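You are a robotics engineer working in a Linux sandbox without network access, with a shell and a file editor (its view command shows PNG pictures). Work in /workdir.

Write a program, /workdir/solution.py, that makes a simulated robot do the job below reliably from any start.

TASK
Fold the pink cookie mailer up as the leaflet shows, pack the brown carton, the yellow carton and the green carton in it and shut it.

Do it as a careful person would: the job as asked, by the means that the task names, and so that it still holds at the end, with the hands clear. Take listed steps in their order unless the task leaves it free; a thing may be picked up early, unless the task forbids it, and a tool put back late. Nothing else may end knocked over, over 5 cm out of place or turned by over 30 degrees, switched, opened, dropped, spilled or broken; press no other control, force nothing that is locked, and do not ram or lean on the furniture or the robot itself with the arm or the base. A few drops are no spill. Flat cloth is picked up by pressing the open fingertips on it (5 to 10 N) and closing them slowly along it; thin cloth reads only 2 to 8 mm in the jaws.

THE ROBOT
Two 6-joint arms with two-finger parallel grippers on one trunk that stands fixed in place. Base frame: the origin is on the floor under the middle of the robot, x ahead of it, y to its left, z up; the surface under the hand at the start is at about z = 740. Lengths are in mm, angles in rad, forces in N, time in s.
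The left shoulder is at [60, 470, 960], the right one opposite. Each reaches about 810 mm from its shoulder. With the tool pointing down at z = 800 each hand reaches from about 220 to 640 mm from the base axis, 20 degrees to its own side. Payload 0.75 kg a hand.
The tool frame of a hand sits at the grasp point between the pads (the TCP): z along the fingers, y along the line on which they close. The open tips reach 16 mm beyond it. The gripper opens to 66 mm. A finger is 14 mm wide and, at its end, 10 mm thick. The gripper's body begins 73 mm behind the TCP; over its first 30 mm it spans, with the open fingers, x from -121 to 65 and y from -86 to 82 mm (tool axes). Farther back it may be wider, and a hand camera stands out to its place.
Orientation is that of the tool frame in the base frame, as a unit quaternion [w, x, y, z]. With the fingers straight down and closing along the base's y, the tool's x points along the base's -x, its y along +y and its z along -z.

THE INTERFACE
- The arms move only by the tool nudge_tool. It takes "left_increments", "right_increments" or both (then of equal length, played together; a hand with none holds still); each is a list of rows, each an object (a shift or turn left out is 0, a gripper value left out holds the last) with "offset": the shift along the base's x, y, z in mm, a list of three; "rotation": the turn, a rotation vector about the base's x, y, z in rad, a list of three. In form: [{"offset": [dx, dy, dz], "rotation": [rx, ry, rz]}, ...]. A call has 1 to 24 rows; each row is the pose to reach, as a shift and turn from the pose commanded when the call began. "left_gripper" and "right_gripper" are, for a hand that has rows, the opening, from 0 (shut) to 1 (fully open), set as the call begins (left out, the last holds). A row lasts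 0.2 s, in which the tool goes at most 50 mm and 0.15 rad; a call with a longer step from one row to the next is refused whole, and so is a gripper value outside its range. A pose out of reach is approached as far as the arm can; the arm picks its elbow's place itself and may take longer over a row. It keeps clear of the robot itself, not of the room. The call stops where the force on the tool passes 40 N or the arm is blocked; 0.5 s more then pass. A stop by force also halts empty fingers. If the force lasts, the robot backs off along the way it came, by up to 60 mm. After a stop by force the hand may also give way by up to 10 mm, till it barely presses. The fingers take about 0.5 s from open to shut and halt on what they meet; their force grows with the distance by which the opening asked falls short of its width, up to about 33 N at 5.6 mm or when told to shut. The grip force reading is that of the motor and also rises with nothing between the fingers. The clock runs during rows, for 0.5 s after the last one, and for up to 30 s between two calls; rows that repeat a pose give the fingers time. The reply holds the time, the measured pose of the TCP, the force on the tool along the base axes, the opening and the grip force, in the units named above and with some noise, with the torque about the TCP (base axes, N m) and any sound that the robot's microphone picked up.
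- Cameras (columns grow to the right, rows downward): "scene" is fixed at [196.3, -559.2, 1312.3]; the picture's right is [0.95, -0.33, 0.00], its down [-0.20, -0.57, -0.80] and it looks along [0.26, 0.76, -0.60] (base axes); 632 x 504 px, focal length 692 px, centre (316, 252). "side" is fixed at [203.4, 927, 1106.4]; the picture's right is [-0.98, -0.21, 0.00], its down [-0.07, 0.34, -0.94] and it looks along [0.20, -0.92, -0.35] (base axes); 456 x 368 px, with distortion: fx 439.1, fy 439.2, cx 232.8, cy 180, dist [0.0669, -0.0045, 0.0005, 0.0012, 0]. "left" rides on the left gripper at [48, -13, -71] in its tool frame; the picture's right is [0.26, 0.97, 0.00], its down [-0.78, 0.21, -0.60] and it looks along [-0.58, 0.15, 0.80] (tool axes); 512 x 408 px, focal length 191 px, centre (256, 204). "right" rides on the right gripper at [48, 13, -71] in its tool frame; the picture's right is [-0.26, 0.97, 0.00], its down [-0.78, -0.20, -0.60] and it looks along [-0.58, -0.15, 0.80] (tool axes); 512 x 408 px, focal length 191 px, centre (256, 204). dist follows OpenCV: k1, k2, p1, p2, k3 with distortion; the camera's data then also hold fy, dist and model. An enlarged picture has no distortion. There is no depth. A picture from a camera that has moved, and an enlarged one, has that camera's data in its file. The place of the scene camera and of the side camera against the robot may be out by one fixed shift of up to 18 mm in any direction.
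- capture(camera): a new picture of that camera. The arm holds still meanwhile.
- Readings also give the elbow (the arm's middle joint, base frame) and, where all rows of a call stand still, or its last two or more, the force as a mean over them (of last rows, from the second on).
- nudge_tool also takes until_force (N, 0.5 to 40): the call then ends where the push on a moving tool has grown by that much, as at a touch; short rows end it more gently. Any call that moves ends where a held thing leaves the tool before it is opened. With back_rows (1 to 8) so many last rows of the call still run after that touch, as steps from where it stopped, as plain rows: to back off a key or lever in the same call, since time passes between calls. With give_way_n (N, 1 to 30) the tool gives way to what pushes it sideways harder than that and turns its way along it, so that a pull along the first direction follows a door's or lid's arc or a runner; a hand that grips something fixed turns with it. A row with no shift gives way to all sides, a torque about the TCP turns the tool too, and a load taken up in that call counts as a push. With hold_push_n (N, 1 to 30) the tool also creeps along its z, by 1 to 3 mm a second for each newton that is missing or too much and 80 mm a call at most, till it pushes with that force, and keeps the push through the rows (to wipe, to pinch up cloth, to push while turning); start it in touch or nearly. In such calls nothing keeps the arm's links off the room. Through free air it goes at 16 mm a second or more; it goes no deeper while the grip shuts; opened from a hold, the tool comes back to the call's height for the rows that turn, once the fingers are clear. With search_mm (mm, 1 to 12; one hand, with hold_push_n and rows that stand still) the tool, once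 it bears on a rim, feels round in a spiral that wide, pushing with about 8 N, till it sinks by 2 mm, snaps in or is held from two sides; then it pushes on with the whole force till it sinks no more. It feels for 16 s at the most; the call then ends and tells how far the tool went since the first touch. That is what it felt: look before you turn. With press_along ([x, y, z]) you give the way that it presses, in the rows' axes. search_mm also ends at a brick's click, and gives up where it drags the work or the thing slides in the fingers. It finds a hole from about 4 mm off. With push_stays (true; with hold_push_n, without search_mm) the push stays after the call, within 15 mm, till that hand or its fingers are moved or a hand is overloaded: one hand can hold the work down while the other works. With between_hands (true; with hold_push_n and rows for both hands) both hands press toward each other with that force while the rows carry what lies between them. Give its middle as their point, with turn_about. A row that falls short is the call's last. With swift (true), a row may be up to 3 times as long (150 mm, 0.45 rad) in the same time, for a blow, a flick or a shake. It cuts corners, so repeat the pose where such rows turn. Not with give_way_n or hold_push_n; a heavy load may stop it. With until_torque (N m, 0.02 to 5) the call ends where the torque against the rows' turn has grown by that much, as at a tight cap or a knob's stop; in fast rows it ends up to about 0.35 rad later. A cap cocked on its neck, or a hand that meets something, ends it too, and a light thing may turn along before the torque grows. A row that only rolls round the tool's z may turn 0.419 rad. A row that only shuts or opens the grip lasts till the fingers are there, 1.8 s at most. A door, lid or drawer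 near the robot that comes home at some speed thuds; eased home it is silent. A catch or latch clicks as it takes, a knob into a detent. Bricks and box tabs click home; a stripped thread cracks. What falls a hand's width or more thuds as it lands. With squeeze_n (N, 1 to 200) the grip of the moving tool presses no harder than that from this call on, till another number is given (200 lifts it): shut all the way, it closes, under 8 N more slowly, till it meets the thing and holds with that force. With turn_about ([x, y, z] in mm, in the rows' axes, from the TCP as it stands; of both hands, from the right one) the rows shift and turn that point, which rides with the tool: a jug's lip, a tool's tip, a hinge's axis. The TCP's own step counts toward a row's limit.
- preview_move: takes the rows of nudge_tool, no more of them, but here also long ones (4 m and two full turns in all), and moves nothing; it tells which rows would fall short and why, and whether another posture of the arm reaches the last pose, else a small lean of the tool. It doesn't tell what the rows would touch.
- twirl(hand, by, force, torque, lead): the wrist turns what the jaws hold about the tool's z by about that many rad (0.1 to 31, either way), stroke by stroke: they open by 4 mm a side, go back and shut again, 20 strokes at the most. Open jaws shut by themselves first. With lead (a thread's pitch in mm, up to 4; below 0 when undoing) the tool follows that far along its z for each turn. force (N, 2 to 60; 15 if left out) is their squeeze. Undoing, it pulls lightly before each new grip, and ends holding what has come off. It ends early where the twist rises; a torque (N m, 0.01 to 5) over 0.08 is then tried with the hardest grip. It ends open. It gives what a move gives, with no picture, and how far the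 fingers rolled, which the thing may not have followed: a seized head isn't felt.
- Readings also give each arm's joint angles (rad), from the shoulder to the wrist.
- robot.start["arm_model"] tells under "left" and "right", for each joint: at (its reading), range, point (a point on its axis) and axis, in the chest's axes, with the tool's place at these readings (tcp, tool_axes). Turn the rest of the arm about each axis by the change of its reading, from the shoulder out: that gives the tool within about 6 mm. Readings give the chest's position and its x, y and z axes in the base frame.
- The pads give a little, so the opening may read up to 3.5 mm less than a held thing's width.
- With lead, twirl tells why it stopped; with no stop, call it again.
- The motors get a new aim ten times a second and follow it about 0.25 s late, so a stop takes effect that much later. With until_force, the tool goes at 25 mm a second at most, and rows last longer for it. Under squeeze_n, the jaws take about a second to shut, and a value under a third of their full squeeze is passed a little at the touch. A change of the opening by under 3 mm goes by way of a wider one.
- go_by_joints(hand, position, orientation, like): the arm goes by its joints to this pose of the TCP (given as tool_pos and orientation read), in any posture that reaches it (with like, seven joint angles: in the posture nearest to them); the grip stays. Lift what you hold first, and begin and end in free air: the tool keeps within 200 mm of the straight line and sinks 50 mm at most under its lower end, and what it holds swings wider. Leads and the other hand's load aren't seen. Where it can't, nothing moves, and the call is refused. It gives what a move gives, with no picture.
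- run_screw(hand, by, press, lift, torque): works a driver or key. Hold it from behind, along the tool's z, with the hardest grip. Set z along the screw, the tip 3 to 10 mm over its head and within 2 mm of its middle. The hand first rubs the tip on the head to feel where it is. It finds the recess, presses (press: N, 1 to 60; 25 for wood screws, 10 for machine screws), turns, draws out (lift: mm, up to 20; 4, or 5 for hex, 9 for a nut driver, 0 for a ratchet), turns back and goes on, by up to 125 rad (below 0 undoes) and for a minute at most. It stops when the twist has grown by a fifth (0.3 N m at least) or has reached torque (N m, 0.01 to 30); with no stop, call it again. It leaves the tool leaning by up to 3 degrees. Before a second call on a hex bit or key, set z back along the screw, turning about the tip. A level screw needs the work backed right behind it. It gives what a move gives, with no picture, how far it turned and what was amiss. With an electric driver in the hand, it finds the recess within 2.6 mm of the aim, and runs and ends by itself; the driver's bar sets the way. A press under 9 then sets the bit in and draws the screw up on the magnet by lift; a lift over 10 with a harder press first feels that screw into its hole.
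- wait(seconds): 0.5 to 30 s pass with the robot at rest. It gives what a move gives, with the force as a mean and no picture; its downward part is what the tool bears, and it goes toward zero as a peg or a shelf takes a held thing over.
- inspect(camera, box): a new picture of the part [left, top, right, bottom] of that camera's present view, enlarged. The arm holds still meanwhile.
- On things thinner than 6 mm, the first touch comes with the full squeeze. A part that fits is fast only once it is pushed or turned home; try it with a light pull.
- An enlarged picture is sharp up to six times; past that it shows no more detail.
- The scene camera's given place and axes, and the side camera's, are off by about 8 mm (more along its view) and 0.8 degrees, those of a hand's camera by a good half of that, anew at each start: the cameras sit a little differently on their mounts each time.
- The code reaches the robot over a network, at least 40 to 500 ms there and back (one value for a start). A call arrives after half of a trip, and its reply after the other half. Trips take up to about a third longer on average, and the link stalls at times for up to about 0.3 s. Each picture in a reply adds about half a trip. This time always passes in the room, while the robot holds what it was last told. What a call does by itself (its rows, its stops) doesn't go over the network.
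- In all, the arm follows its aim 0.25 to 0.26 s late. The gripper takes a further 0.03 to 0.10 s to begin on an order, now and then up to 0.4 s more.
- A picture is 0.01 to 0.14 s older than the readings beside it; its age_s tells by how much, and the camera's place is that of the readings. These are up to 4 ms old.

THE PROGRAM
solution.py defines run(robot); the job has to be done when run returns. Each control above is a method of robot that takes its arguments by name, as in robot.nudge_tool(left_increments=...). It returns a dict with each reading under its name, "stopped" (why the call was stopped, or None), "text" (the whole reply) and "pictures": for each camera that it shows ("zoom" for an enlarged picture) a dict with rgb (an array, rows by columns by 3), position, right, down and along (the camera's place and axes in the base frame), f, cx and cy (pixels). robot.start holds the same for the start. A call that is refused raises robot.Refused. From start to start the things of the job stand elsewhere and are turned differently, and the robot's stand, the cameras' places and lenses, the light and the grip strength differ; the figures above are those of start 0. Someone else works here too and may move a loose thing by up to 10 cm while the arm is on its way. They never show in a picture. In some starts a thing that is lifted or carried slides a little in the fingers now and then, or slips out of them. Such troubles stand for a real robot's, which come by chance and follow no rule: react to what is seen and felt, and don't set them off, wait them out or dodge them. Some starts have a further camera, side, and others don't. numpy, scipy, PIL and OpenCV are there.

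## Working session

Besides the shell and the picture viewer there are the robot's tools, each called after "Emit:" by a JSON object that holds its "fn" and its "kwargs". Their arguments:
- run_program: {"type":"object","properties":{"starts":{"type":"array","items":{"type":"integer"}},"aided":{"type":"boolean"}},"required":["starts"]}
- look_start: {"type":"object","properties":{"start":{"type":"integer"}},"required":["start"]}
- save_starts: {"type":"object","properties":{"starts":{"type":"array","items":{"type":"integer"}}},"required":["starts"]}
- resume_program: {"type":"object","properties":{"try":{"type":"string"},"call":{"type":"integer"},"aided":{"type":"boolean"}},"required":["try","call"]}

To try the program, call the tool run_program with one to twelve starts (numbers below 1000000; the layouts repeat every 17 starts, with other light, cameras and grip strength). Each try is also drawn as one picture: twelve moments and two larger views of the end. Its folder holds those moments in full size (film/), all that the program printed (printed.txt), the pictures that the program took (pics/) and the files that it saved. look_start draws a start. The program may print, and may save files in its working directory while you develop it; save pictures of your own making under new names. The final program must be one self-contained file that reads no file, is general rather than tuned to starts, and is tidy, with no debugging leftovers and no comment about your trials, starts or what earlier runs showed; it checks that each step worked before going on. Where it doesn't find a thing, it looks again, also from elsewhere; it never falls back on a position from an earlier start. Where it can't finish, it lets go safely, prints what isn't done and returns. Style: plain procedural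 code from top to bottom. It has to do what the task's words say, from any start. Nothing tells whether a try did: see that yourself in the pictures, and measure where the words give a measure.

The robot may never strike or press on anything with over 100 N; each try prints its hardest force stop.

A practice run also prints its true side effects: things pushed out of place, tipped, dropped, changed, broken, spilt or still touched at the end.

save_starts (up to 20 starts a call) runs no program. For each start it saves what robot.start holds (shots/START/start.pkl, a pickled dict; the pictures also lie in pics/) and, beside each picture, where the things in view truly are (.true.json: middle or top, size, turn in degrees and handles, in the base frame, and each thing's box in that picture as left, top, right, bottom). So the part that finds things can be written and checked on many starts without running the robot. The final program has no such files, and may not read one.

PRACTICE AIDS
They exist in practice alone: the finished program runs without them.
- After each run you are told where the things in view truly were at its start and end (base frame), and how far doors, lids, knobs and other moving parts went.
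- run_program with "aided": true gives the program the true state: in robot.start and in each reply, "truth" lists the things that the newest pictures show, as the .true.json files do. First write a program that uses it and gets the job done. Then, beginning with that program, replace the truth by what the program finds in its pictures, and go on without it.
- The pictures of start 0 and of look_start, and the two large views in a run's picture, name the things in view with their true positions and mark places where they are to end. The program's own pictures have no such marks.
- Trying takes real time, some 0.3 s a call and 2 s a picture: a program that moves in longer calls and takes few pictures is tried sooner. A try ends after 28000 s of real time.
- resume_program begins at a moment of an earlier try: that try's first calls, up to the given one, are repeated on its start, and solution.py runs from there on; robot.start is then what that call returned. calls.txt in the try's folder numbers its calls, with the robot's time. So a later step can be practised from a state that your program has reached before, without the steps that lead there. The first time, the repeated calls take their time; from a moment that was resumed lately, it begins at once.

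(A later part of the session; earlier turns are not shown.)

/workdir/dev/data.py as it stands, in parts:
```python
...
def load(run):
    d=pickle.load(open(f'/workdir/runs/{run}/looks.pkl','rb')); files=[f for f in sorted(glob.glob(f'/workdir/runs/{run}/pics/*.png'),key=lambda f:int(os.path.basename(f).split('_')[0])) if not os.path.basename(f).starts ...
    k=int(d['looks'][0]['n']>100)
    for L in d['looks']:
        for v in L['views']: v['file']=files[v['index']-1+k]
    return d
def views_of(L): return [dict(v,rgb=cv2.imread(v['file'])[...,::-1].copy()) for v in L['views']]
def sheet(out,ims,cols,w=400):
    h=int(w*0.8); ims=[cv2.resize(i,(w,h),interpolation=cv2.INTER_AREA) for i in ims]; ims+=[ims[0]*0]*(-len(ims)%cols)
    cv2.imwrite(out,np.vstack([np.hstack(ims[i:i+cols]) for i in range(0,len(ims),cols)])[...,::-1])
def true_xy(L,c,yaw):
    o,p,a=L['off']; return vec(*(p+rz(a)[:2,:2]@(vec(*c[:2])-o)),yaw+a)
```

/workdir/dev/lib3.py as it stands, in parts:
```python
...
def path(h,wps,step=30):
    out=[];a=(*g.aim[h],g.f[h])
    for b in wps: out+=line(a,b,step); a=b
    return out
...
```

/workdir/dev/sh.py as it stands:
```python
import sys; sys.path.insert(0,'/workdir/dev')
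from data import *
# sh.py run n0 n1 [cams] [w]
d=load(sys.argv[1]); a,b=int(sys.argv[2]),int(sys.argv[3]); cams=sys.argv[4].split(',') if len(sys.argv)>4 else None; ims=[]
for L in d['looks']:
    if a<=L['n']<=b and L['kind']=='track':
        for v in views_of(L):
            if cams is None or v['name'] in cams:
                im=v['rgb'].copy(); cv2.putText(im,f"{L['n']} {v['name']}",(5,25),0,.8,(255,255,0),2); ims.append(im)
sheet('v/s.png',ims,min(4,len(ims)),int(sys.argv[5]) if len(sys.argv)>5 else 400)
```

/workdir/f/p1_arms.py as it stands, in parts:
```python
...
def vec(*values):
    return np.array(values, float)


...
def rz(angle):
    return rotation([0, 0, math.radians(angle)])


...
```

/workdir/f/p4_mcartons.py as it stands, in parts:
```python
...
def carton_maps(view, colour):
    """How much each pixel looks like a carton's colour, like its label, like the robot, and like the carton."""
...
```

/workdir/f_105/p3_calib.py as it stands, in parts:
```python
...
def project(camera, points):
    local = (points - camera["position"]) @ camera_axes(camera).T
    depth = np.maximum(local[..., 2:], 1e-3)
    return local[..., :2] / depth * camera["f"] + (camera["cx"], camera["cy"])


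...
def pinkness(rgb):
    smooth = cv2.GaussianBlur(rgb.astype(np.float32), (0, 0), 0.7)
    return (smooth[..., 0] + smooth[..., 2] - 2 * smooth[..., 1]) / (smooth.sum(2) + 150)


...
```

View /workdir/runs/111_start17/film.png

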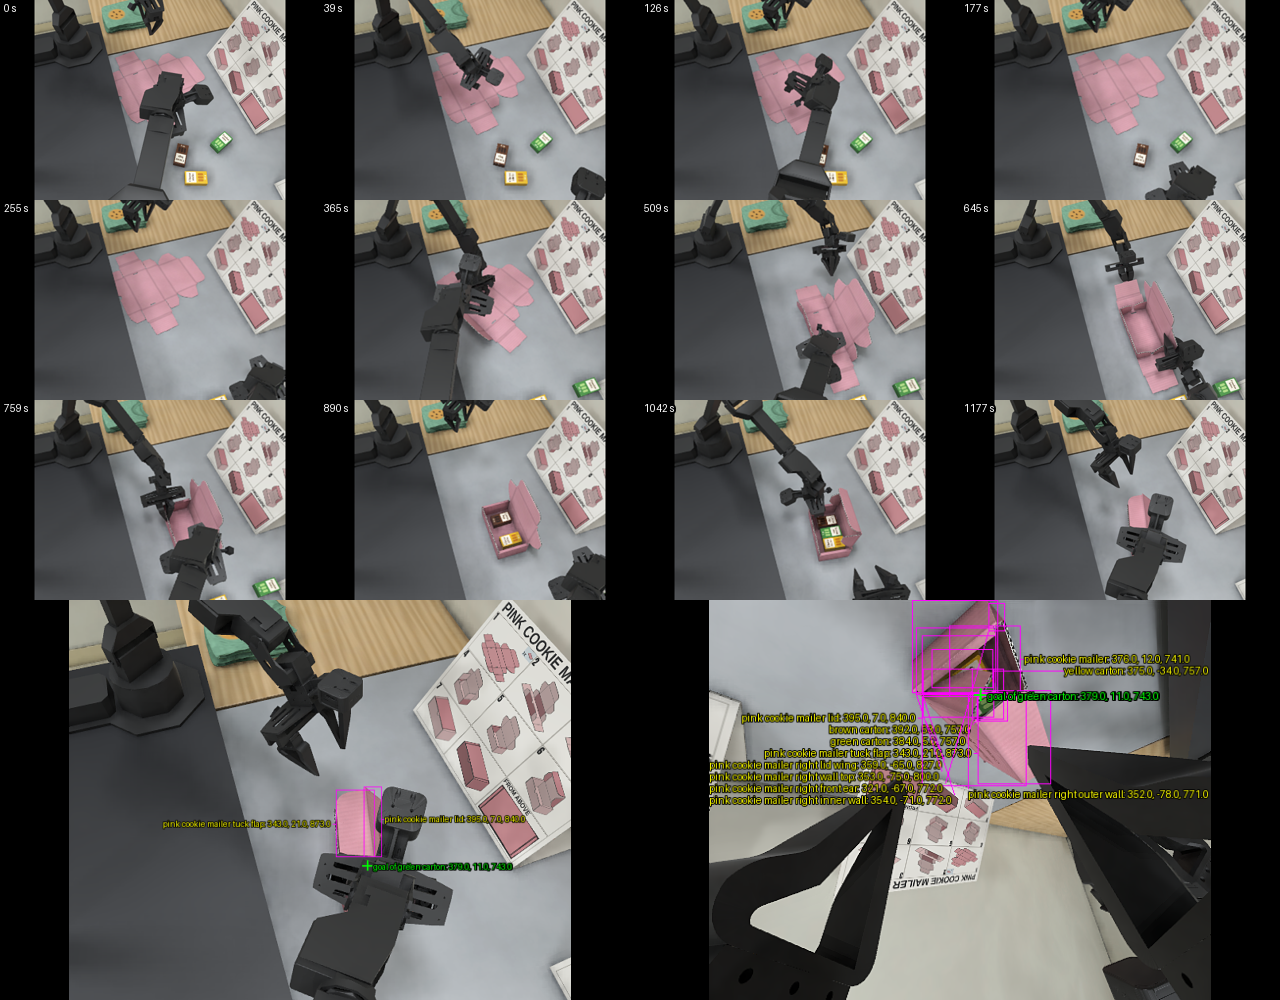

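```bash
cd /workdir && cat f/p4_mcartons.py dev/ev_c.py dev/data.py
```

```text
# ---------------------------------------------------------------- looking at the cartons

CARTON_TINTS = {"brown": (14, 8, 0.27), "yellow": (40, 6, 0.6), "green": (113, 28, 0.36)}    # hue, leeway, saturation
CARTON_VIEWPOINTS = (("right", -330), ("right", -205), ("right", -80))
SPARE_VIEWPOINTS = (("right", -430), ("right", 20), ("left", 130), ("left", 260), ("left", 390))


def carton_maps(view, colour):
    """How much each pixel looks like a carton's colour, like its label, like the robot, and like the carton."""
    rgb = cv2.GaussianBlur(view["rgb"].astype(np.float32), (0, 0), 0.6)
    brightest = rgb.max(2)
    grey = (brightest > 70) & (rgb.min(2) > 0.72 * brightest) & (pinkness(rgb) < 0.02)
    rgb /= np.median(rgb[grey], 0) if grey.any() else 130
    hue, saturation, value = cv2.split(cv2.cvtColor(rgb, cv2.COLOR_RGB2HSV))
    tint, leeway, depth = CARTON_TINTS[colour]
    own = np.clip(2.5 - 1.5 * np.abs(wrap(hue - tint)) / leeway, 0, 1) * np.clip(1.5 * saturation / depth - 0.5, 0, 1)
    own *= (value * saturation > 0.055) & ((value < 0.85) | (colour != "brown"))
    label = np.clip(8 * (value - 1.16), 0, 1) * (saturation < 0.3) * (pinkness(rgb * 130) < 0.03)
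    kernel = cv2.getStructuringElement(cv2.MORPH_ELLIPSE, (round(view["f"] / 80) * 2 + 1,) * 2)
    solid = cv2.morphologyEx(np.maximum(own, label).astype(np.float32), cv2.MORPH_CLOSE, kernel)
    robot = ((value < 0.42) & (value * saturation < 0.055)).astype(np.uint8)
    robot = cv2.morphologyEx(robot, cv2.MORPH_OPEN, np.ones((7, 7)))
    return np.dstack([own, label, robot, solid]).astype(np.float32)


def cuboid_edges(size):
    """Points along a cuboid's edges, and the normals of the two faces that meet at each."""
    found = []
    for along, (a, b) in enumerate(((1, 2), (0, 2), (0, 1))):
        for first, second in itertools.product(np.outer((1, -1), np.eye(3)[a]), np.outer((1, -1), np.eye(3)[b])):
            count = round(size[along] / 11)
            for k in (np.arange(count) + 0.5) / count * 2 - 1:
                found.append(((first + second + k * np.eye(3)[along]) * size / 2, first, second))
    return map(np.array, zip(*found))


def outline_match(view, maps, size, poses, margin):
    """For each pose (x, y, yaw), the share of a carton's outline that shows in a picture."""
    points, first, second = cuboid_edges(size)
    turns = Rotation.from_euler("z", poses[:, 2:], degrees=True).as_matrix()
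    middles = np.c_[poses[:, :2], np.full(len(poses), TABLE + size[2] / 2)]
    rays = (view["position"] - middles)[:, None] @ turns - points
    outline = ((rays * first).sum(2) > 0) != ((rays * second).sum(2) > 0)
    inside, outside = (project(view, (points + step * (first + second)) @ turns.swapaxes(1, 2) + middles[:, None])
                       for step in (-margin, margin))
    inner, outer = sample(maps, inside), sample(maps, outside)
    contrast = inner[..., 3] - outer[..., 0] - 0.5 * outer[..., 1]
    seen = outline & in_view(view, outside)
    tinted = np.minimum(1, 3 * (inner[..., 0] * seen).sum(1) / outline.sum(1))
    return tinted * (contrast * seen * (1 - 0.7 * outer[..., 2])).sum(1) / outline.sum(1)


def fit_carton(views, maps, size, place):
    """The pose near a place at which a carton suits the pictures best, and how well the best picture shows it."""
    pose = vec(*place, 0)
    for margin, step, count, turn, turns in ((4, 6, 5, 15, 6), (2.5, 2, 3, 4, 3), (1.3, 0.7, 3, 1, 3)):
        shifts, yaws = step * np.arange(-count, count + 1), turn * np.arange(-turns, turns + 1)
        poses = pose + np.array(list(itertools.product(shifts, shifts, yaws)))
        pose = poses[sum(outline_match(v, m, size, poses, margin) for v, m in zip(views, maps)).argmax()]
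    top = np.array(list(itertools.product(np.linspace(-30, 30, 9), (-12, -6, 0, 6, 12), [size[2]])))
    top = top @ rz(pose[2]).T + vec(*pose[:2], TABLE)
    labelled = [min(1, 5 * sample(m, project(v, top))[:, 1].mean()) for v, m in zip(views, maps)]
    return max(outline_match(v, m, size, pose[None], 2.5)[0] * (0.65 + 0.35 * label * (size[2] < size[1]))
               for v, m, label in zip(views, maps, labelled)), pose


def search_carton(views, colour):
    """The pose of a carton, flat or on its side, wherever it shows in the pictures; None if it doesn't."""
    maps, grid = [carton_maps(view, colour) for view in views], table_grid(5) + 24 * UP
    evidence = np.zeros(grid.shape[:2], np.float32)
    for view, found in zip(views, maps):
        pixels = project(view, grid)
        evidence = np.maximum(evidence, cv2.blur(sample(found, pixels)[..., 0] * in_view(view, pixels), (7, 7)))
    evidence *= (np.abs(grid[..., 0] - 440) < 260) & (np.abs(grid[..., 1]) < 470)
    evidence = cv2.GaussianBlur(evidence, (0, 0), 2)
    best = (0.36, None)
    for _ in range(6):
        _, peak, _, (column, row) = cv2.minMaxLoc(evidence)
        if peak < 0.12 or best[0] > 0.72:
            break
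        cv2.circle(evidence, (column, row), 9, 0, -1)
        for size in (CARTON, CARTON[[0, 2, 1]]):
            best = max(best, fit_carton(views, maps, size, grid[row, column, :2]), key=lambda found: found[0])
    return best[1]


def view_from_above(hand, y):
    axes = tool_axes(hand, 0, 0, -90)
    swing({hand: (vec(400, y, TABLE + 260), axes, ZERO), OTHER[hand]: parked(OTHER[hand])}, {hand: OPEN})
    return picture(hand)


def lies_in_slot(views, colour):
    top = to_base(list(itertools.product(np.linspace(-26, 34, 16), SLOTS[colour] + np.linspace(-12, 12, 7), [31])))
    return np.mean([sample(carton_maps(view, colour), project(view, top))[:, 0] for view in views]) > 0.2


def find_packed():
    """Notes which cartons the hands see in their slots."""
    views = views_of_mailer(HANDS)
    job.packed = [colour for colour in COLOURS if lies_in_slot(views, colour)]
    job.cartons.update({colour: vec(*to_base((4, SLOTS[colour], 0))[:2], job.yaw) for colour in job.packed})


def find_cartons():
    """Finds the cartons that aren't packed yet."""
    unseen = [colour for colour in COLOURS if colour not in job.packed]
    for viewpoints in [CARTON_VIEWPOINTS] + [[viewpoint] for viewpoint in SPARE_VIEWPOINTS]:
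        if unseen:
            views = [view_from_above(*viewpoint) for viewpoint in viewpoints]
            views += [picture(name) for name in job.trusted if name not in HANDS and len(viewpoints) == 1]
            poses = {colour: search_carton(views, colour) for colour in unseen}
            job.cartons.update({colour: pose for colour, pose in poses.items() if pose is not None})
            unseen = [colour for colour in unseen if poses[colour] is None]
    need(not unseen, f"the {' and the '.join(unseen)} carton isn't to be seen")


def slide_in_hand(colour):
    """How far the carton that the right hand holds level has slid along u in the fingers."""
    view, tip = picture("right"), where("right")
    view["position"] = view["position"] - (tip[2] - GRASP_HEIGHT) * UP
    score, pose = fit_carton([view], [carton_maps(view, colour)], CARTON, to_base(tip)[:2])
    return to_mailer(vec(*pose[:2], TABLE))[0] - tip[0] if score > 0.45 else 0


def look_at_carton(colour):
    """The pose of a carton as the right hand sees it from just above."""
    known = job.cartons[colour]
    view = picture("right", vec(*known[:2], TABLE + 14) + 75 * np.vstack([np.eye(3), -np.eye(3)]))
    pose = view and search_carton([view], colour)
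    need(pose is not None, f"the {colour} carton isn't where it was")
    pose[2] = known[2] + wrap(pose[2] - known[2], 180)
    need(norm(pose - known) < 15, f"the {colour} carton has moved")
    return pose
import sys; sys.path.insert(0,'/workdir/dev')
from data import *
import data
for run in sys.argv[1:]:
    d=load(run); last=None
    for L in d['looks']:
        if L['kind']!='cartons': continue
        V=[v for v in views_of(L) if v['name']=='right']; out=''; t=time.time()
        for c in L['colours']:
            log=[]; f=data.fit_carton
            def g(*a): r=f(*a); log.append(round(float(r[0]),2)); return r
            data.fit_carton=g; p=search_carton(V,c); data.fit_carton=f
            T=L['T'][c+' carton']; tp=true_xy(L,T['centre'],T['yaw']+90)
            out+=f" | {c[0]} {None if p is None else vec(*(p-tp)[:2],wrap(p[2]-tp[2],180))} {log}"+('T' if T['tilt']>5 else '')
        print(run[-2:],L['n'],'%.1fs'%(time.time()-t),out)
import sys,pickle,glob,os,numpy as np,cv2,time
src=''.join(open(f).read() for f in sorted(glob.glob('/workdir/f/p?_*.py'))); exec(compile(src,'solution.py','exec'))
np.set_printoptions(precision=1,suppress=True,linewidth=200)
def load(run):
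    d=pickle.load(open(f'/workdir/runs/{run}/looks.pkl','rb')); files=[f for f in sorted(glob.glob(f'/workdir/runs/{run}/pics/*.png'),key=lambda f:int(os.path.basename(f).split('_')[0])) if not os.path.basename(f).startswith('000')]
    k=int(d['looks'][0]['n']>100)
    for L in d['looks']:
        for v in L['views']: v['file']=files[v['index']-1+k]
    return d
def views_of(L): return [dict(v,rgb=cv2.imread(v['file'])[...,::-1].copy()) for v in L['views']]
def sheet(out,ims,cols,w=400):
    h=int(w*0.8); ims=[cv2.resize(i,(w,h),interpolation=cv2.INTER_AREA) for i in ims]; ims+=[ims[0]*0]*(-len(ims)%cols)
    cv2.imwrite(out,np.vstack([np.hstack(ims[i:i+cols]) for i in range(0,len(ims),cols)])[...,::-1])
def true_xy(L,c,yaw):
    o,p,a=L['off']; return vec(*(p+rz(a)[:2,:2]@(vec(*c[:2])-o)),yaw+a)
```

```bash
cd /workdir && awk '/==== pack green/{c++} c>=1 && c<=2' runs/111_start27/trace.txt | awk '/==== fold_flaps/{exit} 1' | cut -c1-200 | grep -v "TRUE\|front=" | head -70
```

```text
==== pack green
455 t931 take_carton:1850<set_aside:1892 l tip[-46.9 336.3 243.7] err[ 0.2  1.6 -2.3] F[ 3.4 -2.1 -0.5] w65.9 r tip[ 193.9 -139.5  146.1] err[ 0.9 -2.6 -0.1] F[-7.3 -5.4 -1. ] w65.8 
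456 t932 take_carton:1851<set_aside:1892 r tip[ 195.7 -138.9  124.4] err[ 2.5 -2.1  3.1] F[0.9 0.7 2.8] w65.8 
458 t935 take_carton:1853<set_aside:1892 r tip[ 211.5 -129.4   41.3] err[ 1.1 -2.1  2.1] F[-7.9 -4.7  1.2] w55.6 
459 t937 settle:383<take_carton:1854 r tip[ 209.9 -125.2   36.7] err[-0.6  2.1 -2.5] F[-7.7 -5.1  1.7] w55.6 
460 t939 settle:383<take_carton:1854 r tip[ 212.  -128.2   39.3] err[ 1.6 -1.   0.2] F[-9.4 -6.2  0.6] w55.6 
461 t940 take_carton:1855<set_aside:1892 r tip[ 217.2 -127.1   16.5] err[ 0.6 -1.5  1.5] F[-9.3 -5.6  1.4] w55.6 
462 t942 take_carton:1857<set_aside:1892 r tip[ 219.  -126.7   16.2] err[ 2.3 -1.3  1.1] F[-10.   -6.2   2.2] w42.4 
463 t943 take_carton:1858<set_aside:1892 r tip[ 219.2 -126.6   16.5] err[ 2.5 -1.1  1.5] F[-8.6 -4.9  1.8] w42.4 
464 t945 take_carton:1861<set_aside:1892 r tip[ 217.5 -128.6   80.2] err[ 0.9 -3.  -4.7] F[-0.4  0.3 -3.2] w42.4 
465 t948 set_aside:1894<pack:1905 r tip[ 178.1 -259.9   81.7] err[-0.9  0.8 -3.3] F[ 8.   3.4 -0.9] w42.4 
466 t950 set_aside:1895<pack:1905 r tip[ 180.3 -260.2   28. ] err[1.2 0.5 1. ] F[1.1 1.5 1.8] w42.4 
467 t951 set_aside:1896<pack:1905 r tip[ 180.4 -259.8   20.6] err[1.2 0.8 4.6] F[0.6 0.6 7.6] w41.9 
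468 t952 release_carton:1867<release_carton:2309 r tip[ 179.2 -260.3   15.4] err[ 0.   0.4 -0.6] F[-0.3 -0.2  1.2] w56.1 
469 t954 set_aside:1898<pack:1905 r tip[ 179.2 -260.6  148. ] err[ 0.1  0.1 -2. ] F[-0.3 -0.3 -2.7] w56.1 
470 t959 look:1186<look_after:2183 l tip[-47.7 105.8 221. ] err[-0.5 -0.9  1.4] F[-1.4  2.5  0.8] w65.9 r tip[ -49.9 -103.   218.6] err[ 1.5  1.4 -0.2] F[4.7 4.7 0.5] w66.3 
      true [374.6   7.5   1.3]
477 t966 view_from_above:1290<find_cartons:1311 l tip[-47.4 334.1 247.2] err[-1.  -0.1  1.2] F[ 3.7 -2.5  0.9] w65.9 r tip[  17.4 -338.3  244.4] err[ 0.5 -0.7 -1.6] F[-4.2 -0.6 -2.2] w66.3 
479 t968 view_from_above:1290<find_cartons:1311 l tip[-48.2 334.6 246.6] err[-1.8  0.3  0.6] F[ 0.8 -1.   1.5] w65.9 r tip[  20.7 -215.   243.1] err[ 0.6 -2.3 -2.9] F[-4.1 -2.8 -1.9] w66.3 
481 t971 view_from_above:1290<find_cartons:1311 l tip[-48.3 334.6 246. ] err[-1.9  0.4  0. ] F[-0.3 -0.6  0.6] w65.9 r tip[ 23.4 -88.6 243.1] err[ 0.2 -0.9 -2.9] F[-5.3 -6.3 -2.9] w66.3 
==== pack green
483 t976 take_carton:1850<pack:1914 l tip[-48.8 334.9 245.4] err[-2.4  0.7 -0.6] F[-0.  -0.7  1.7] w65.9 r tip[ 152.1 -262.8  143.4] err[ 0.9  0.6 -1.2] F[ 5.6  3.5 -0.9] w66.3 
484 t976 take_carton:1851<pack:1914 r tip[ 151.9 -262.5  121.9] err[0.6 0.8 2.3] F[1.1 0.3 1.8] w66.3 
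486 t979 take_carton:1853<pack:1914 r tip[ 172.4 -263.3   40. ] err[-0.5 -0.1  1.2] F[-5.5 -2.2  0.9] w55.8 
487 t981 take_carton:1855<pack:1914 r tip[ 180.1 -262.7   15.9] err[-0.5  0.3  0.9] F[-3.8 -1.6  1.2] w55.8 
488 t982 take_carton:1857<pack:1914 r tip[ 180.6 -262.4   15. ] err[-0.1  0.6 -0. ] F[-5.  -1.4  1.7] w39.2 
489 t984 take_carton:1858<pack:1914 r tip[ 181.3 -262.    15.6] err[0.6 1.  0.6] F[-5.2 -2.5  1. ] w39.2 
490 t985 take_carton:1861<pack:1914 r tip[ 179.3 -263.9   81.6] err[-1.2 -0.8 -3.3] F[-0.6 -0.1 -3.3] w39.2 
491 t986 pack:1916 r tip[ 180.5 -282.7   83. ] err[ 0.5  1.6 -3.7] F[ 6.8  3.  -2.2] w39.2 
492 t988 pack:1917 r tip[   3.7 -279.9  102.8] err[-0.3  0.2 -2.2] F[ 4.6  3.2 -2.7] w39.2 
493 t992 pack:1918 r tip[  1.8  -0.7 100. ] err[-2.2 -0.7  0. ] F[-4.3 -6.1 -1. ] w39.2 
494 t994 look:1186<pack:1919 l tip[ 23.7 159.  211.7] err[-1.8  0.8 -1.9] F[-3.8  2.9  0.6] w65.9 
      true [374.6   7.5   1.3]
499 t1000 pack:1921 r tip[ 4.7  0.9 85.6] err[-0.3  0.9  1.6] F[-3.3 -4.7 -0.5] w38.7 
500 t1001 settle:383<pack:1922 r tip[ 6.8 -0.9 81. ] err[ 1.8 -0.8 -3. ] F[-3.4 -6.3  1.1] w38.7 
501 t1003 settle:383<pack:1922 r tip[ 4.   0.7 84.1] err[-1.   0.7  0.1] F[-3.  -6.4  1. ] w38.7 
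502 t1006 pack:1924 r tip[ 5.   6.7 46.2] err[-0.3  6.3 14.1] F[ 0.4  2.8 10.6] w38.9 
503 t1007 pack:1927 r tip[ 2.4 -1.2 50.5] err[-2.5 -1.1 -3.4] F[-0.  -0.6 -2.8] w38.7 
504 t1009 pack:1924 r tip[ 6.9 -2.3 45.4] err[ 1.7  1.5 13.3] F[-2.7 -2.  12.3] w39.3 
505 t1010 pack:1927 r tip[ 4.1 -5.4 50.3] err[-0.9 -1.4 -3.7] F[-1.5 -0.7 -3.4] w39.3 
506 t1012 pack:1924 r tip[ 2.8  8.1 44.5] err[-2.4  3.9 12.4] F[-2.5 -2.9 11.4] w39.3 
507 t1013 pack:1927 r tip[ 0.3  4.  51.1] err[-4.6  0.1 -2.8] F[-0.8 -1.1 -3.1] w39.3 
508 t1015 pack:1924 r tip[ 6.3 -5.6 45.2] err[ 1.1  2.2 13.1] F[-2.2 -0.6 15.5] w39.0 
509 t1017 pack:1927 r tip[ 5.4 -9.1 52.8] err[ 0.4 -1.  -1.2] F[ 2.1  1.4 -3.2] w39.0 
510 t1019 pack:1924 r tip[ 2.2 12.7 43.9] err[-2.9  4.4 11.8] F[-4.4 -3.9 10.9] w39.2 
511 t1020 pack:1927 r tip[ 1.9  7.6 49.8] err[-3.1 -0.3 -4.2] F[ 0.5 -0.  -3.2] w39.2 
512 t1022 pack:1924 r tip[ 6.9  2.  44.5] err[ 1.7  1.7 12.4] F[-1.8 -0.6 14. ] w38.9 
513 t1024 pack:1927 r tip[ 4.8 -1.9 50.4] err[-0.1 -1.8 -3.6] F[ 0.3  1.5 -3.2] w39.2 
515 t1025 release_carton:1867<release_carton:2309 r tip[ 7.7  3.5 45.8] err[ 2.5  3.2 13.7] F[-2.  -0.2 11. ] w44.6 
516 t1027 pack:1930 r tip[ 5.  -2.5 66.6] err[ 0.  -2.4 -3.3] F[-0.5 -0.2 -2.8] w45.2 
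517 t1030 pack:1931 r tip[   3.7 -198.2  148.1] err[-0.1  1.8 -1.9] F[ 3.5  3.  -0.7] w45.2 
518 t1035 look:1186<look_after:2183 l tip[-48.  106.9 218.6] err[-1.  -0.1 -0.9] F[ 3.6 -3.2  0.2] w65.9 r tip[ -52.9 -104.7  218.7] err[-1.3 -0.6 -0.2] F[3.6 3.8 0.7] w65.8 
      true [380.6  12.5   2.3]
```

```bash
cd /workdir && python3 dev/sh.py 111_start27 410 530 left,right 320 && for s in 17 18 19 20 23 24 27 28; do echo == $s; grep -h "pack:192[47]" runs/111_start$s/trace.txt | cut -c1-110 | head -8; done; grep -h "pack:192[0-9]\|pack:193\|release" runs/111_start27/trace.txt | head -16 | cut -c1-120
```

```text
== 17
419 t814 pack:1924 r tip[ 4.2 47.5 32. ] err[-0.9  2.4  3.9] F[2.5 5.6 9.2] w38.9 
455 t865 pack:1924 r tip[  5.9 -44.6  31. ] err[0.8 0.4 3. ] F[-1.1 -0.   5.8] w39.0 
492 t915 pack:1924 r tip[ 8.8 -0.9 33.3] err[ 0.3 -0.9  1.3] F[ 0.  -1.   3.3] w38.7 
== 18
418 t749 pack:1924 r tip[ 1.9 46.2 29.3] err[-1.1  1.2  1.3] F[-0.8 -1.9  2.6] w38.6 
457 t804 pack:1924 r tip[  0.7 -45.5  29.4] err[-2.3 -0.4  1.4] F[ 0.3 -0.2  3.5] w39.0 
495 t857 pack:1924 r tip[ 7.6 -0.7 31.6] err[-0.  -0.7 -0.4] F[-1.1 -0.8  1.5] w38.5 
== 19
418 t875 pack:1924 r tip[ 3.  46.9 31.3] err[-1.3  1.9  3.3] F[-0.1  0.5  2.1] w38.7 
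456 t935 pack:1924 r tip[  9.2 -46.5  30.6] err[ 0.8 -1.5  2.6] F[-1.4 -0.4  6.9] w38.9 
493 t998 pack:1924 r tip[ 3.9  3.9 43.5] err[ 0.8  3.7 11.4] F[-1.3 -3.  10.4] w39.0 
494 t999 pack:1927 r tip[ 2.4  0.7 52.2] err[-0.5  0.8 -1.8] F[-0.7 -0.1 -3.6] w39.0 
495 t1001 pack:1924 r tip[ 4.  -4.4 33.6] err[ 1.  -0.4  1.6] F[-0.2  1.6  2.2] w39.0 
== 20
422 t845 pack:1924 r tip[ 2.3 45.1 28.8] err[-0.7  0.1  0.8] F[-1.3 -2.5  3. ] w39.0 
459 t897 pack:1924 r tip[ -0.2 -43.2  30.4] err[-1.1  1.8  2.4] F[-0.7  0.5  5.9] w38.9 
495 t943 pack:1924 r tip[11.1  1.5 45.5] err[ 3.3  1.3 13.5] F[-3.9 -4.8 12.2] w38.4 
496 t945 pack:1927 r tip[ 9.9 -1.1 52.8] err[ 2.2 -1.  -1.2] F[ 0.6  1.3 -3.6] w38.3 
497 t946 pack:1924 r tip[ 9.2 -0.1 45.3] err[ 1.3  3.6 13.2] F[-3.9 -1.6 12.4] w38.4 
498 t947 pack:1927 r tip[ 8.4 -5.1 52. ] err[ 0.8 -1.  -2. ] F[-0.1  0.1 -3.5] w38.4 
499 t949 pack:1924 r tip[ 6.8  1.5 31.4] err[-0.8 -2.3 -0.6] F[-3.2 -5.9  2.3] w38.4 
== 23
425 t780 pack:1924 r tip[ 2.5 46.8 35. ] err[-1.1  1.9  7. ] F[-0.5 -1.   1.7] w38.9 
464 t835 pack:1924 r tip[  6.2 -45.9  32. ] err[ 0.6 -0.9  4. ] F[0.1 1.7 5.5] w38.5 
502 t884 pack:1924 r tip[ 5.  -1.2 33.2] err[ 2.1 -1.2  1.2] F[-0.3  2.8  4.2] w38.8 
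== 24
400 t751 pack:1924 r tip[ 8.5 46.3 30.6] err[-0.5  1.3  2.6] F[0.4 2.2 5.1] w39.0 
436 t805 pack:1924 r tip[ -0.7 -44.7  29.1] err[-1.6  0.3  1.1] F[0.6 1.2 2.8] w38.6 
474 t867 pack:1924 r tip[ 6.4  4.4 48.6] err[ 3.2  4.1 16.5] F[-0.7 -1.6 15.5] w38.7 
475 t868 pack:1927 r tip[ 3.4 -1.6 52.8] err[ 0.5 -1.5 -1.2] F[ 0.1 -0.  -2.9] w39.0 
476 t870 pack:1924 r tip[ 4.4  3.7 49.4] err[ 1.2  7.3 17.4] F[-2.4  3.3 13.8] w39.0 
477 t871 pack:1927 r tip[ 4.9 -3.2 56.1] err[1.9 0.8 2.1] F[ 2.4  4.7 -2.6] w39.0 
478 t873 pack:1924 r tip[ 2.7  4.7 32.9] err[-0.3  0.6  0.9] F[0.7 0.6 3.2] w38.9 
== 27
400 t825 pack:1924 r tip[ 2.6 45.  31.3] err[-0.4 -0.2  3.2] F[1.4 3.8 6.8] w38.7 
437 t889 pack:1924 r tip[  8.  -44.4  30.3] err[1.  0.5 2.3] F[0.2 2.  3.3] w39.1 
502 t1006 pack:1924 r tip[ 5.   6.7 46.2] err[-0.3  6.3 14.1] F[ 0.4  2.8 10.6] w38.9 
503 t1007 pack:1927 r tip[ 2.4 -1.2 50.5] err[-2.5 -1.1 -3.4] F[-0.  -0.6 -2.8] w38.7 
504 t1009 pack:1924 r tip[ 6.9 -2.3 45.4] err[ 1.7  1.5 13.3] F[-2.7 -2.  12.3] w39.3 
505 t1010 pack:1927 r tip[ 4.1 -5.4 50.3] err[-0.9 -1.4 -3.7] F[-1.5 -0.7 -3.4] w39.3 
506 t1012 pack:1924 r tip[ 2.8  8.1 44.5] err[-2.4  3.9 12.4] F[-2.5 -2.9 11.4] w39.3 
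507 t1013 pack:1927 r tip[ 0.3  4.  51.1] err[-4.6  0.1 -2.8] F[-0.8 -1.1 -3.1] w39.3 
== 28
502 t948 pack:1924 r tip[ 3.8 46.6 31.7] err[0.2 1.5 3.7] F[1.3 3.3 6.4] w38.7 
566 t1040 pack:1924 r tip[  2.2 -44.3  31.9] err[-0.8  0.7  3.9] F[0.4 0.1 5.5] w38.9 
604 t1094 pack:1924 r tip[ 7.6 -0.2 34.3] err[ 0.7 -0.2  2.3] F[-0.1 -0.8  3.5] w38.7 
67 t159 release_carton:1867<release_carton:2309 r tip[  50.9 -306.5   14.6] err[ 0.  -0.3 -1.4] F[ 0.6 -0.6  2. ] w56.1 
89 t206 release_carton:1867<release_carton:2309 r tip[ 228.8 -330.5   12.7] err[-0.6 -1.4 -3.3] F[-5.  -0.7  1. ] w55.9 
397 t819 pack:1921 r tip[ 4.  48.1 89.1] err[0.9 2.9 5.1] F[1.2 3.  1.2] w39.0 
398 t821 settle:383<pack:1922 r tip[ 1.8 42.8 78.8] err[-1.2 -2.3 -5.2] F[ -4.5 -10.8   0. ] w39.0 
399 t823 settle:383<pack:1922 r tip[ 1.8 43.8 82.2] err[-1.2 -1.2 -1.8] F[-3.8 -7.5  1.1] w39.0 
400 t825 pack:1924 r tip[ 2.6 45.  31.3] err[-0.4 -0.2  3.2] F[1.4 3.8 6.8] w38.7 
402 t827 release_carton:1867<release_carton:2309 r tip[ 2.4 42.3 31.9] err[-0.7  0.1  3.9] F[ 4.3 11.2  0.2] w45.1 
403 t829 pack:1930 r tip[ 2.6 37.6 64.7] err[-0.3 -4.4 -5.3] F[-0.  -0.3 -2.6] w44.5 
404 t832 pack:1931 r tip[   4.7 -200.6  147. ] err[ 0.8 -0.6 -2.9] F[3.6 3.9 0.1] w44.5 
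436 t886 pack:1921 r tip[  6.9 -45.   83.1] err[-0.1  0.  -0.9] F[-3.4 -5.   0.9] w39.1 
437 t889 pack:1924 r tip[  8.  -44.4  30.3] err[1.  0.5 2.3] F[0.2 2.  3.3] w39.1 
439 t891 release_carton:1867<release_carton:2309 r tip[  6.8 -42.8  28.5] err[-0.2 -0.8  0.5] F[-3.8 -6.4  0.4] w44.9 
440 t892 pack:1930 r tip[  5.5 -42.9  67.2] err[-1.4 -0.8 -2.8] F[-0.2 -1.1 -3. ] w44.9 
441 t895 pack:1931 r tip[   4.5 -199.   148.8] err[ 0.5  1.  -1.2] F[ 2.8  4.7 -1.5] w44.9 
468 t952 release_carton:1867<release_carton:2309 r tip[ 179.2 -260.3   15.4] err[ 0.   0.4 -0.6] F[-0.3 -0.2  1.2] w56.1
499 t1000 pack:1921 r tip[ 4.7  0.9 85.6] err[-0.3  0.9  1.6] F[-3.3 -4.7 -0.5] w38.7 
```

View /workdir/v/s.png

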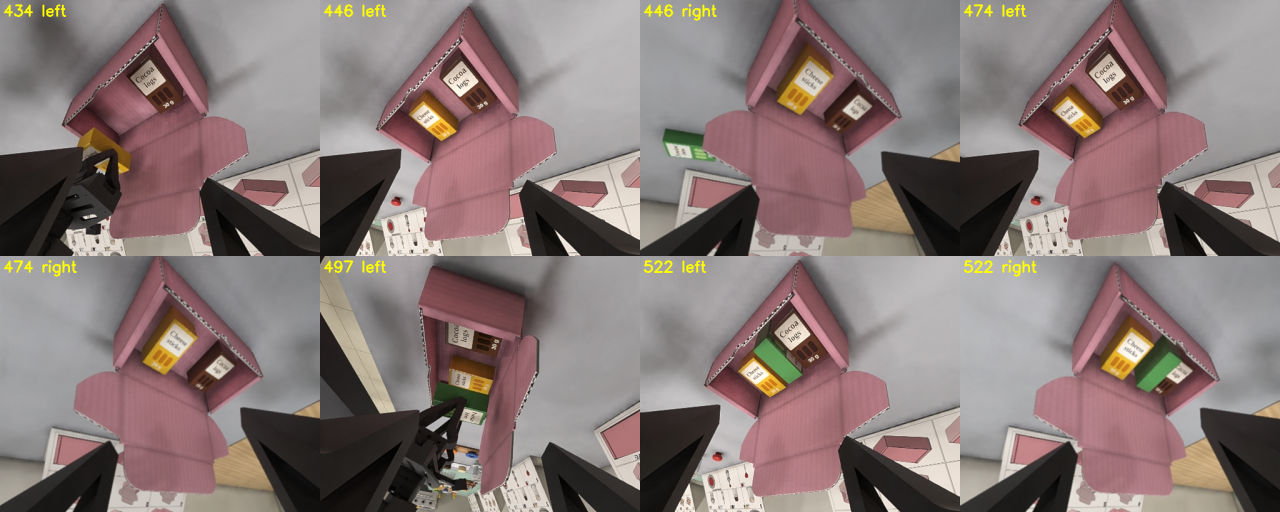

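```bash
cd /workdir && cat > dev/t1.py <<'E'
import sys; sys.path.insert(0,'/workdir/dev')
from data import *
ims=[]
for run,n,c in (('111_start18',54,'yellow'),('111_start23',117,'yellow'),('111_start27',74,'yellow'),('111_start24',381,'brown')):
    d=load(run); L=[L for L in d['looks'] if L['kind']=='cartons' and L['n']==n][0]
    T=L['T'][c+' carton']; tp=true_xy(L,T['centre'],T['yaw']+90)
    for v in views_of(L):
        p=project(v,vec(*tp[:2],768)[None])[0]
        m=carton_maps(v,c); x,y=int(p[0]),int(p[1]); x=np.clip(x,50,462); y=np.clip(y,40,368)
        cr=lambda a:a[y-40:y+40,x-50:x+50]
        ims+=[cr(v['rgb']).copy(),(cr(m)[...,:3]*255).astype(np.uint8)]
        rgb=cv2.GaussianBlur(v["rgb"].astype(np.float32),(0,0),.6); b=rgb.max(2); grey=(b>70)&(rgb.min(2)>.72*b)&(pinkness(rgb)<.02); g=np.median(rgb[grey],0); hsv=cv2.cvtColor(rgb/g,cv2.COLOR_RGB2HSV); h=cr(hsv).reshape(-1,3); h=h[h[:,1]>(.45 if c=='yellow' else .25)]
        print(run,n,g,len(h),np.percentile(h,[10,50,90],axis=0).T.round(2).tolist() if len(h) else '')
sheet('v/s.png',ims,6,220)
E
python3 dev/t1.py
cat > dev/t2.py <<'E'
import sys; sys.path.insert(0,'/workdir/dev')
from data import *
for s in (17,18,19,20,23,24,27,28):
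    d=load(f'111_start{s}'); out=''; last=None
    for L in d['looks']:
        if L['kind']=='track' and L['step'].startswith(('pack','fold_fl','lower')) and 'look_after' in L['caller']:
            m=L['T']['pink cookie mailer']; R=rz(m['yaw']+90)[:2,:2]
            q=[(vec(*L['T'][c+' carton']['centre'][:2])-m['centre'][:2])@R for c in ('brown','yellow','green')]
            out+=' | '+' '.join(f'{p[0]:.0f},{p[1]:.0f}' for p in q if abs(p[1])<80 and abs(p[0])<50)
    print(s,out)
E
python3 dev/t2.py
```

```text
111_start18 54 [187.4 179.3 162. ] 696 [[23.7, 42.62, 112.76], [0.46, 0.53, 0.75], [0.39, 0.82, 1.29]]
111_start18 54 [182.2 174.  154.9] 329 [[20.78, 42.37, 49.78], [0.46, 0.5, 0.6], [0.67, 0.97, 1.36]]
111_start18 54 [186.  177.  156.9] 70 [[102.47, 109.36, 113.78], [0.46, 0.52, 0.54], [0.77, 0.81, 0.88]]
111_start23 117 [181.8 175.  162.9] 624 [[36.09, 42.28, 49.93], [0.49, 0.59, 0.7], [0.79, 1.33, 1.4]]
111_start23 117 [174.9 169.  157.5] 982 [[29.78, 40.2, 41.42], [0.46, 0.52, 0.63], [1.11, 1.3, 1.38]]
111_start23 117 [153.3 147.8 137.3] 0 
111_start27 74 [190.3 188.8 188.6] 384 [[36.99, 41.5, 49.57], [0.47, 0.54, 0.69], [0.76, 1.08, 1.34]]
111_start27 74 [180.  179.  180.3] 419 [[30.73, 41.49, 42.97], [0.46, 0.5, 0.57], [1.11, 1.23, 1.3]]
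111_start27 74 [173.4 172.2 173.4] 0 
111_start24 381 [171.6 169.2 161.1] 489 [[16.99, 19.77, 24.55], [0.27, 0.33, 0.44], [0.39, 0.68, 0.79]]
17  | 7,45 | 7,43 11,-46 | 6,41 10,-48 10,-6 | 7,43 11,-46 10,-5 | 7,43 11,-45 11,-5 | 6,43 11,-46 10,-4
18  | 2,43 | 3,42 4,-43 | 3,46 4,-49 7,-1 | 2,44 6,-49 7,-3 | 2,45 6,-49 6,-3 | 1,45 5,-48 7,-2
19  | 8,42 | 7,41 12,-45 | 9,55 12,-46 5,3 | 9,55 12,-46 5,2 | 10,55 13,-45 7,3 | 8,54 13,-45 5,3
20  | 8,40 | 7,38 5,-42 | 8,38 7,-47 7,-7 | 8,39 6,-48 6,-6 | 9,38 8,-48 7,-7 | 7,38 7,-49 6,-7
23  | 5,44 | 5,43 10,-46 | 5,42 12,-61 9,-7 | 5,42 12,-61 9,-7 | 6,41 10,-60 9,-7 | 5,42 12,-60 9,-8
24  | 3,43 | 2,42 7,-39 | 3,46 7,-47 1,1 | 2,46 7,-47 1,2 | 3,47 8,-46 2,2 | 2,47 7,-47 2,1
27  | 2,46 | 4,50 10,-34 | 4,50 10,-34 | 4,53 13,-33 2,17 | 3,53 13,-35 2,16 | 4,53 12,-35 2,15 | 2,52 13,-35 2,16
28  | 9,44 | 9,44 | 8,43 7,-43 | 9,41 9,-65 9,-7 | 8,41 8,-65 8,-7 | 8,41 7,-60 8,-5 | 9,40 8,-60 8,-5
```

View /workdir/v/s.png

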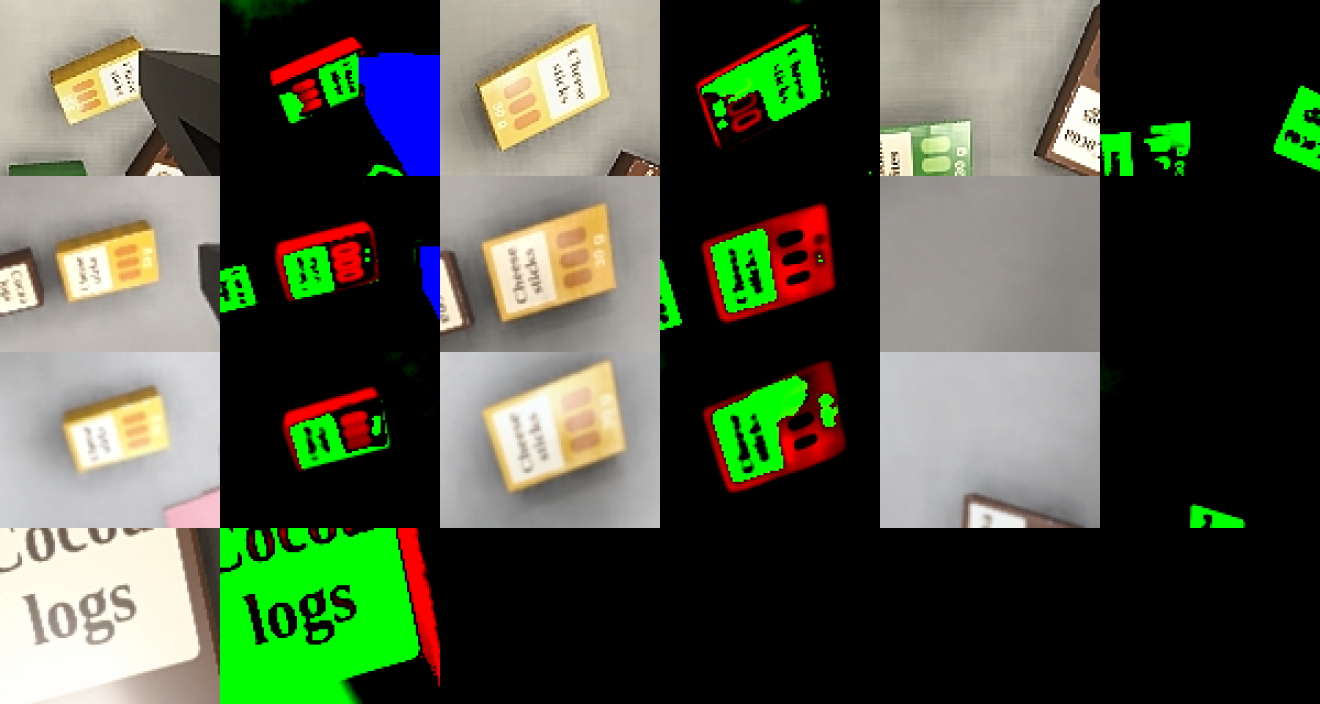

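```bash
cd /workdir && ls runs | tr '\n' ' ' | cut -c1-1500; cat > dev/t1.py <<'E'
import sys; sys.path.insert(0,'/workdir/dev')
from data import *
ims=[]
for run,n,c in (('111_start24',381,'brown'),('111_start18',54,'yellow')):
    d=load(run); L=[L for L in d['looks'] if L['kind']=='cartons' and L['n']==n][0]
    for v in views_of(L)[:2]:
        m=carton_maps(v,c); ims+=[v['rgb'],(m[...,:3]*255).astype(np.uint8)]; print(v['f'],v['rgb'].shape)
sheet('v/s.png',ims,3,420)
E
python3 dev/t1.py; sed -n '/^def picture/,/^def /p' f/p3_calib.py f/p2_model.py f/p4_look.py
```

```text
002_start0 003_start12 004_start12 004_start5 005_start12 006_start12 007_start12 008_start12 009_start12 010_start12 011_start12 012_start12 012_start14 012_start5 013_start12 014_start12 015_start12 016_start12 017_start12 018_start12 019_start12 020_start12 021_start12 022_start12 023_start12 024_start12 025_start12 026_start12 027_start12 028_start12 028_start14 028_start5 029_start12 029_start14 030_start12 030_start14 031_start12 032_start12 033_start12 034_start12 035_start12 036_start12 037_start12 038_start12 039_start12 040_start12 041_start12 042_start12 043_start12 044_start12 045_start12 046_start12 047_start12 048_start12 049_start12 050_start12 051_start12 052_start12 053_start12 054_start12 055_start12 056_start12 057_start12 058_start12 059_start12 060_start12 061_start12 062_start12 063_start12 064_start12 065_start12 066_start12 067_start12 068_start12 069_start12 070_start12 071_start12 072_start12 073_start12 074_start12 075_start12 076_start12 077_start12 078_start12 079_start12 080_start12 081_start12 082_start12 083_start12 084_start12 085_start12 086_start12 087_start12 088_start12 089_start12 090_start12 091_start12 092_start12 093_start12 094_start12 095_start12 096_start12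 097_start12 098_start12 099_start12 100_start12 101_start12 102_start0 102_start12 102_start8 102_start9 103_start0 103_start1 103_start12 103_start13 103_start16 103_start7 103_start8 103_start9 104_start0 104_start12 104_start13 104_start15 104_start4 104_start5 104_start8 104_
492.2 (408, 512, 3)
190.6 (408, 512, 3)
190.6 (408, 512, 3)
def picture(name, points=None):
    """A new picture, enlarged around the points if any are given; None if they aren't in view."""
    camera = camera_now(name)
    if points is None:
        reply = call("capture", camera=name)
    else:
        size = np.array(camera["rgb"].shape[1::-1])
        pixels = project(camera, points)
        low, high = np.clip(pixels.min(0), 0, size), np.clip(pixels.max(0), 0, size)
        if (high - low).min() < 12:
            return None
        half = size * np.clip(((high - low) / size).max(), 1 / 6, 1) / 2
        middle = np.clip((low + high) / 2, half, size - half)
        reply = call("inspect", camera=name, box=[int(x) for x in (*(middle - half), *(middle + half))])
    shot = next(iter(reply["pictures"].values()))
    camera = camera_now(name)
    return dict(placed(shot, camera["position"], camera_axes(camera)), name=name)


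def pinkness(rgb):
```

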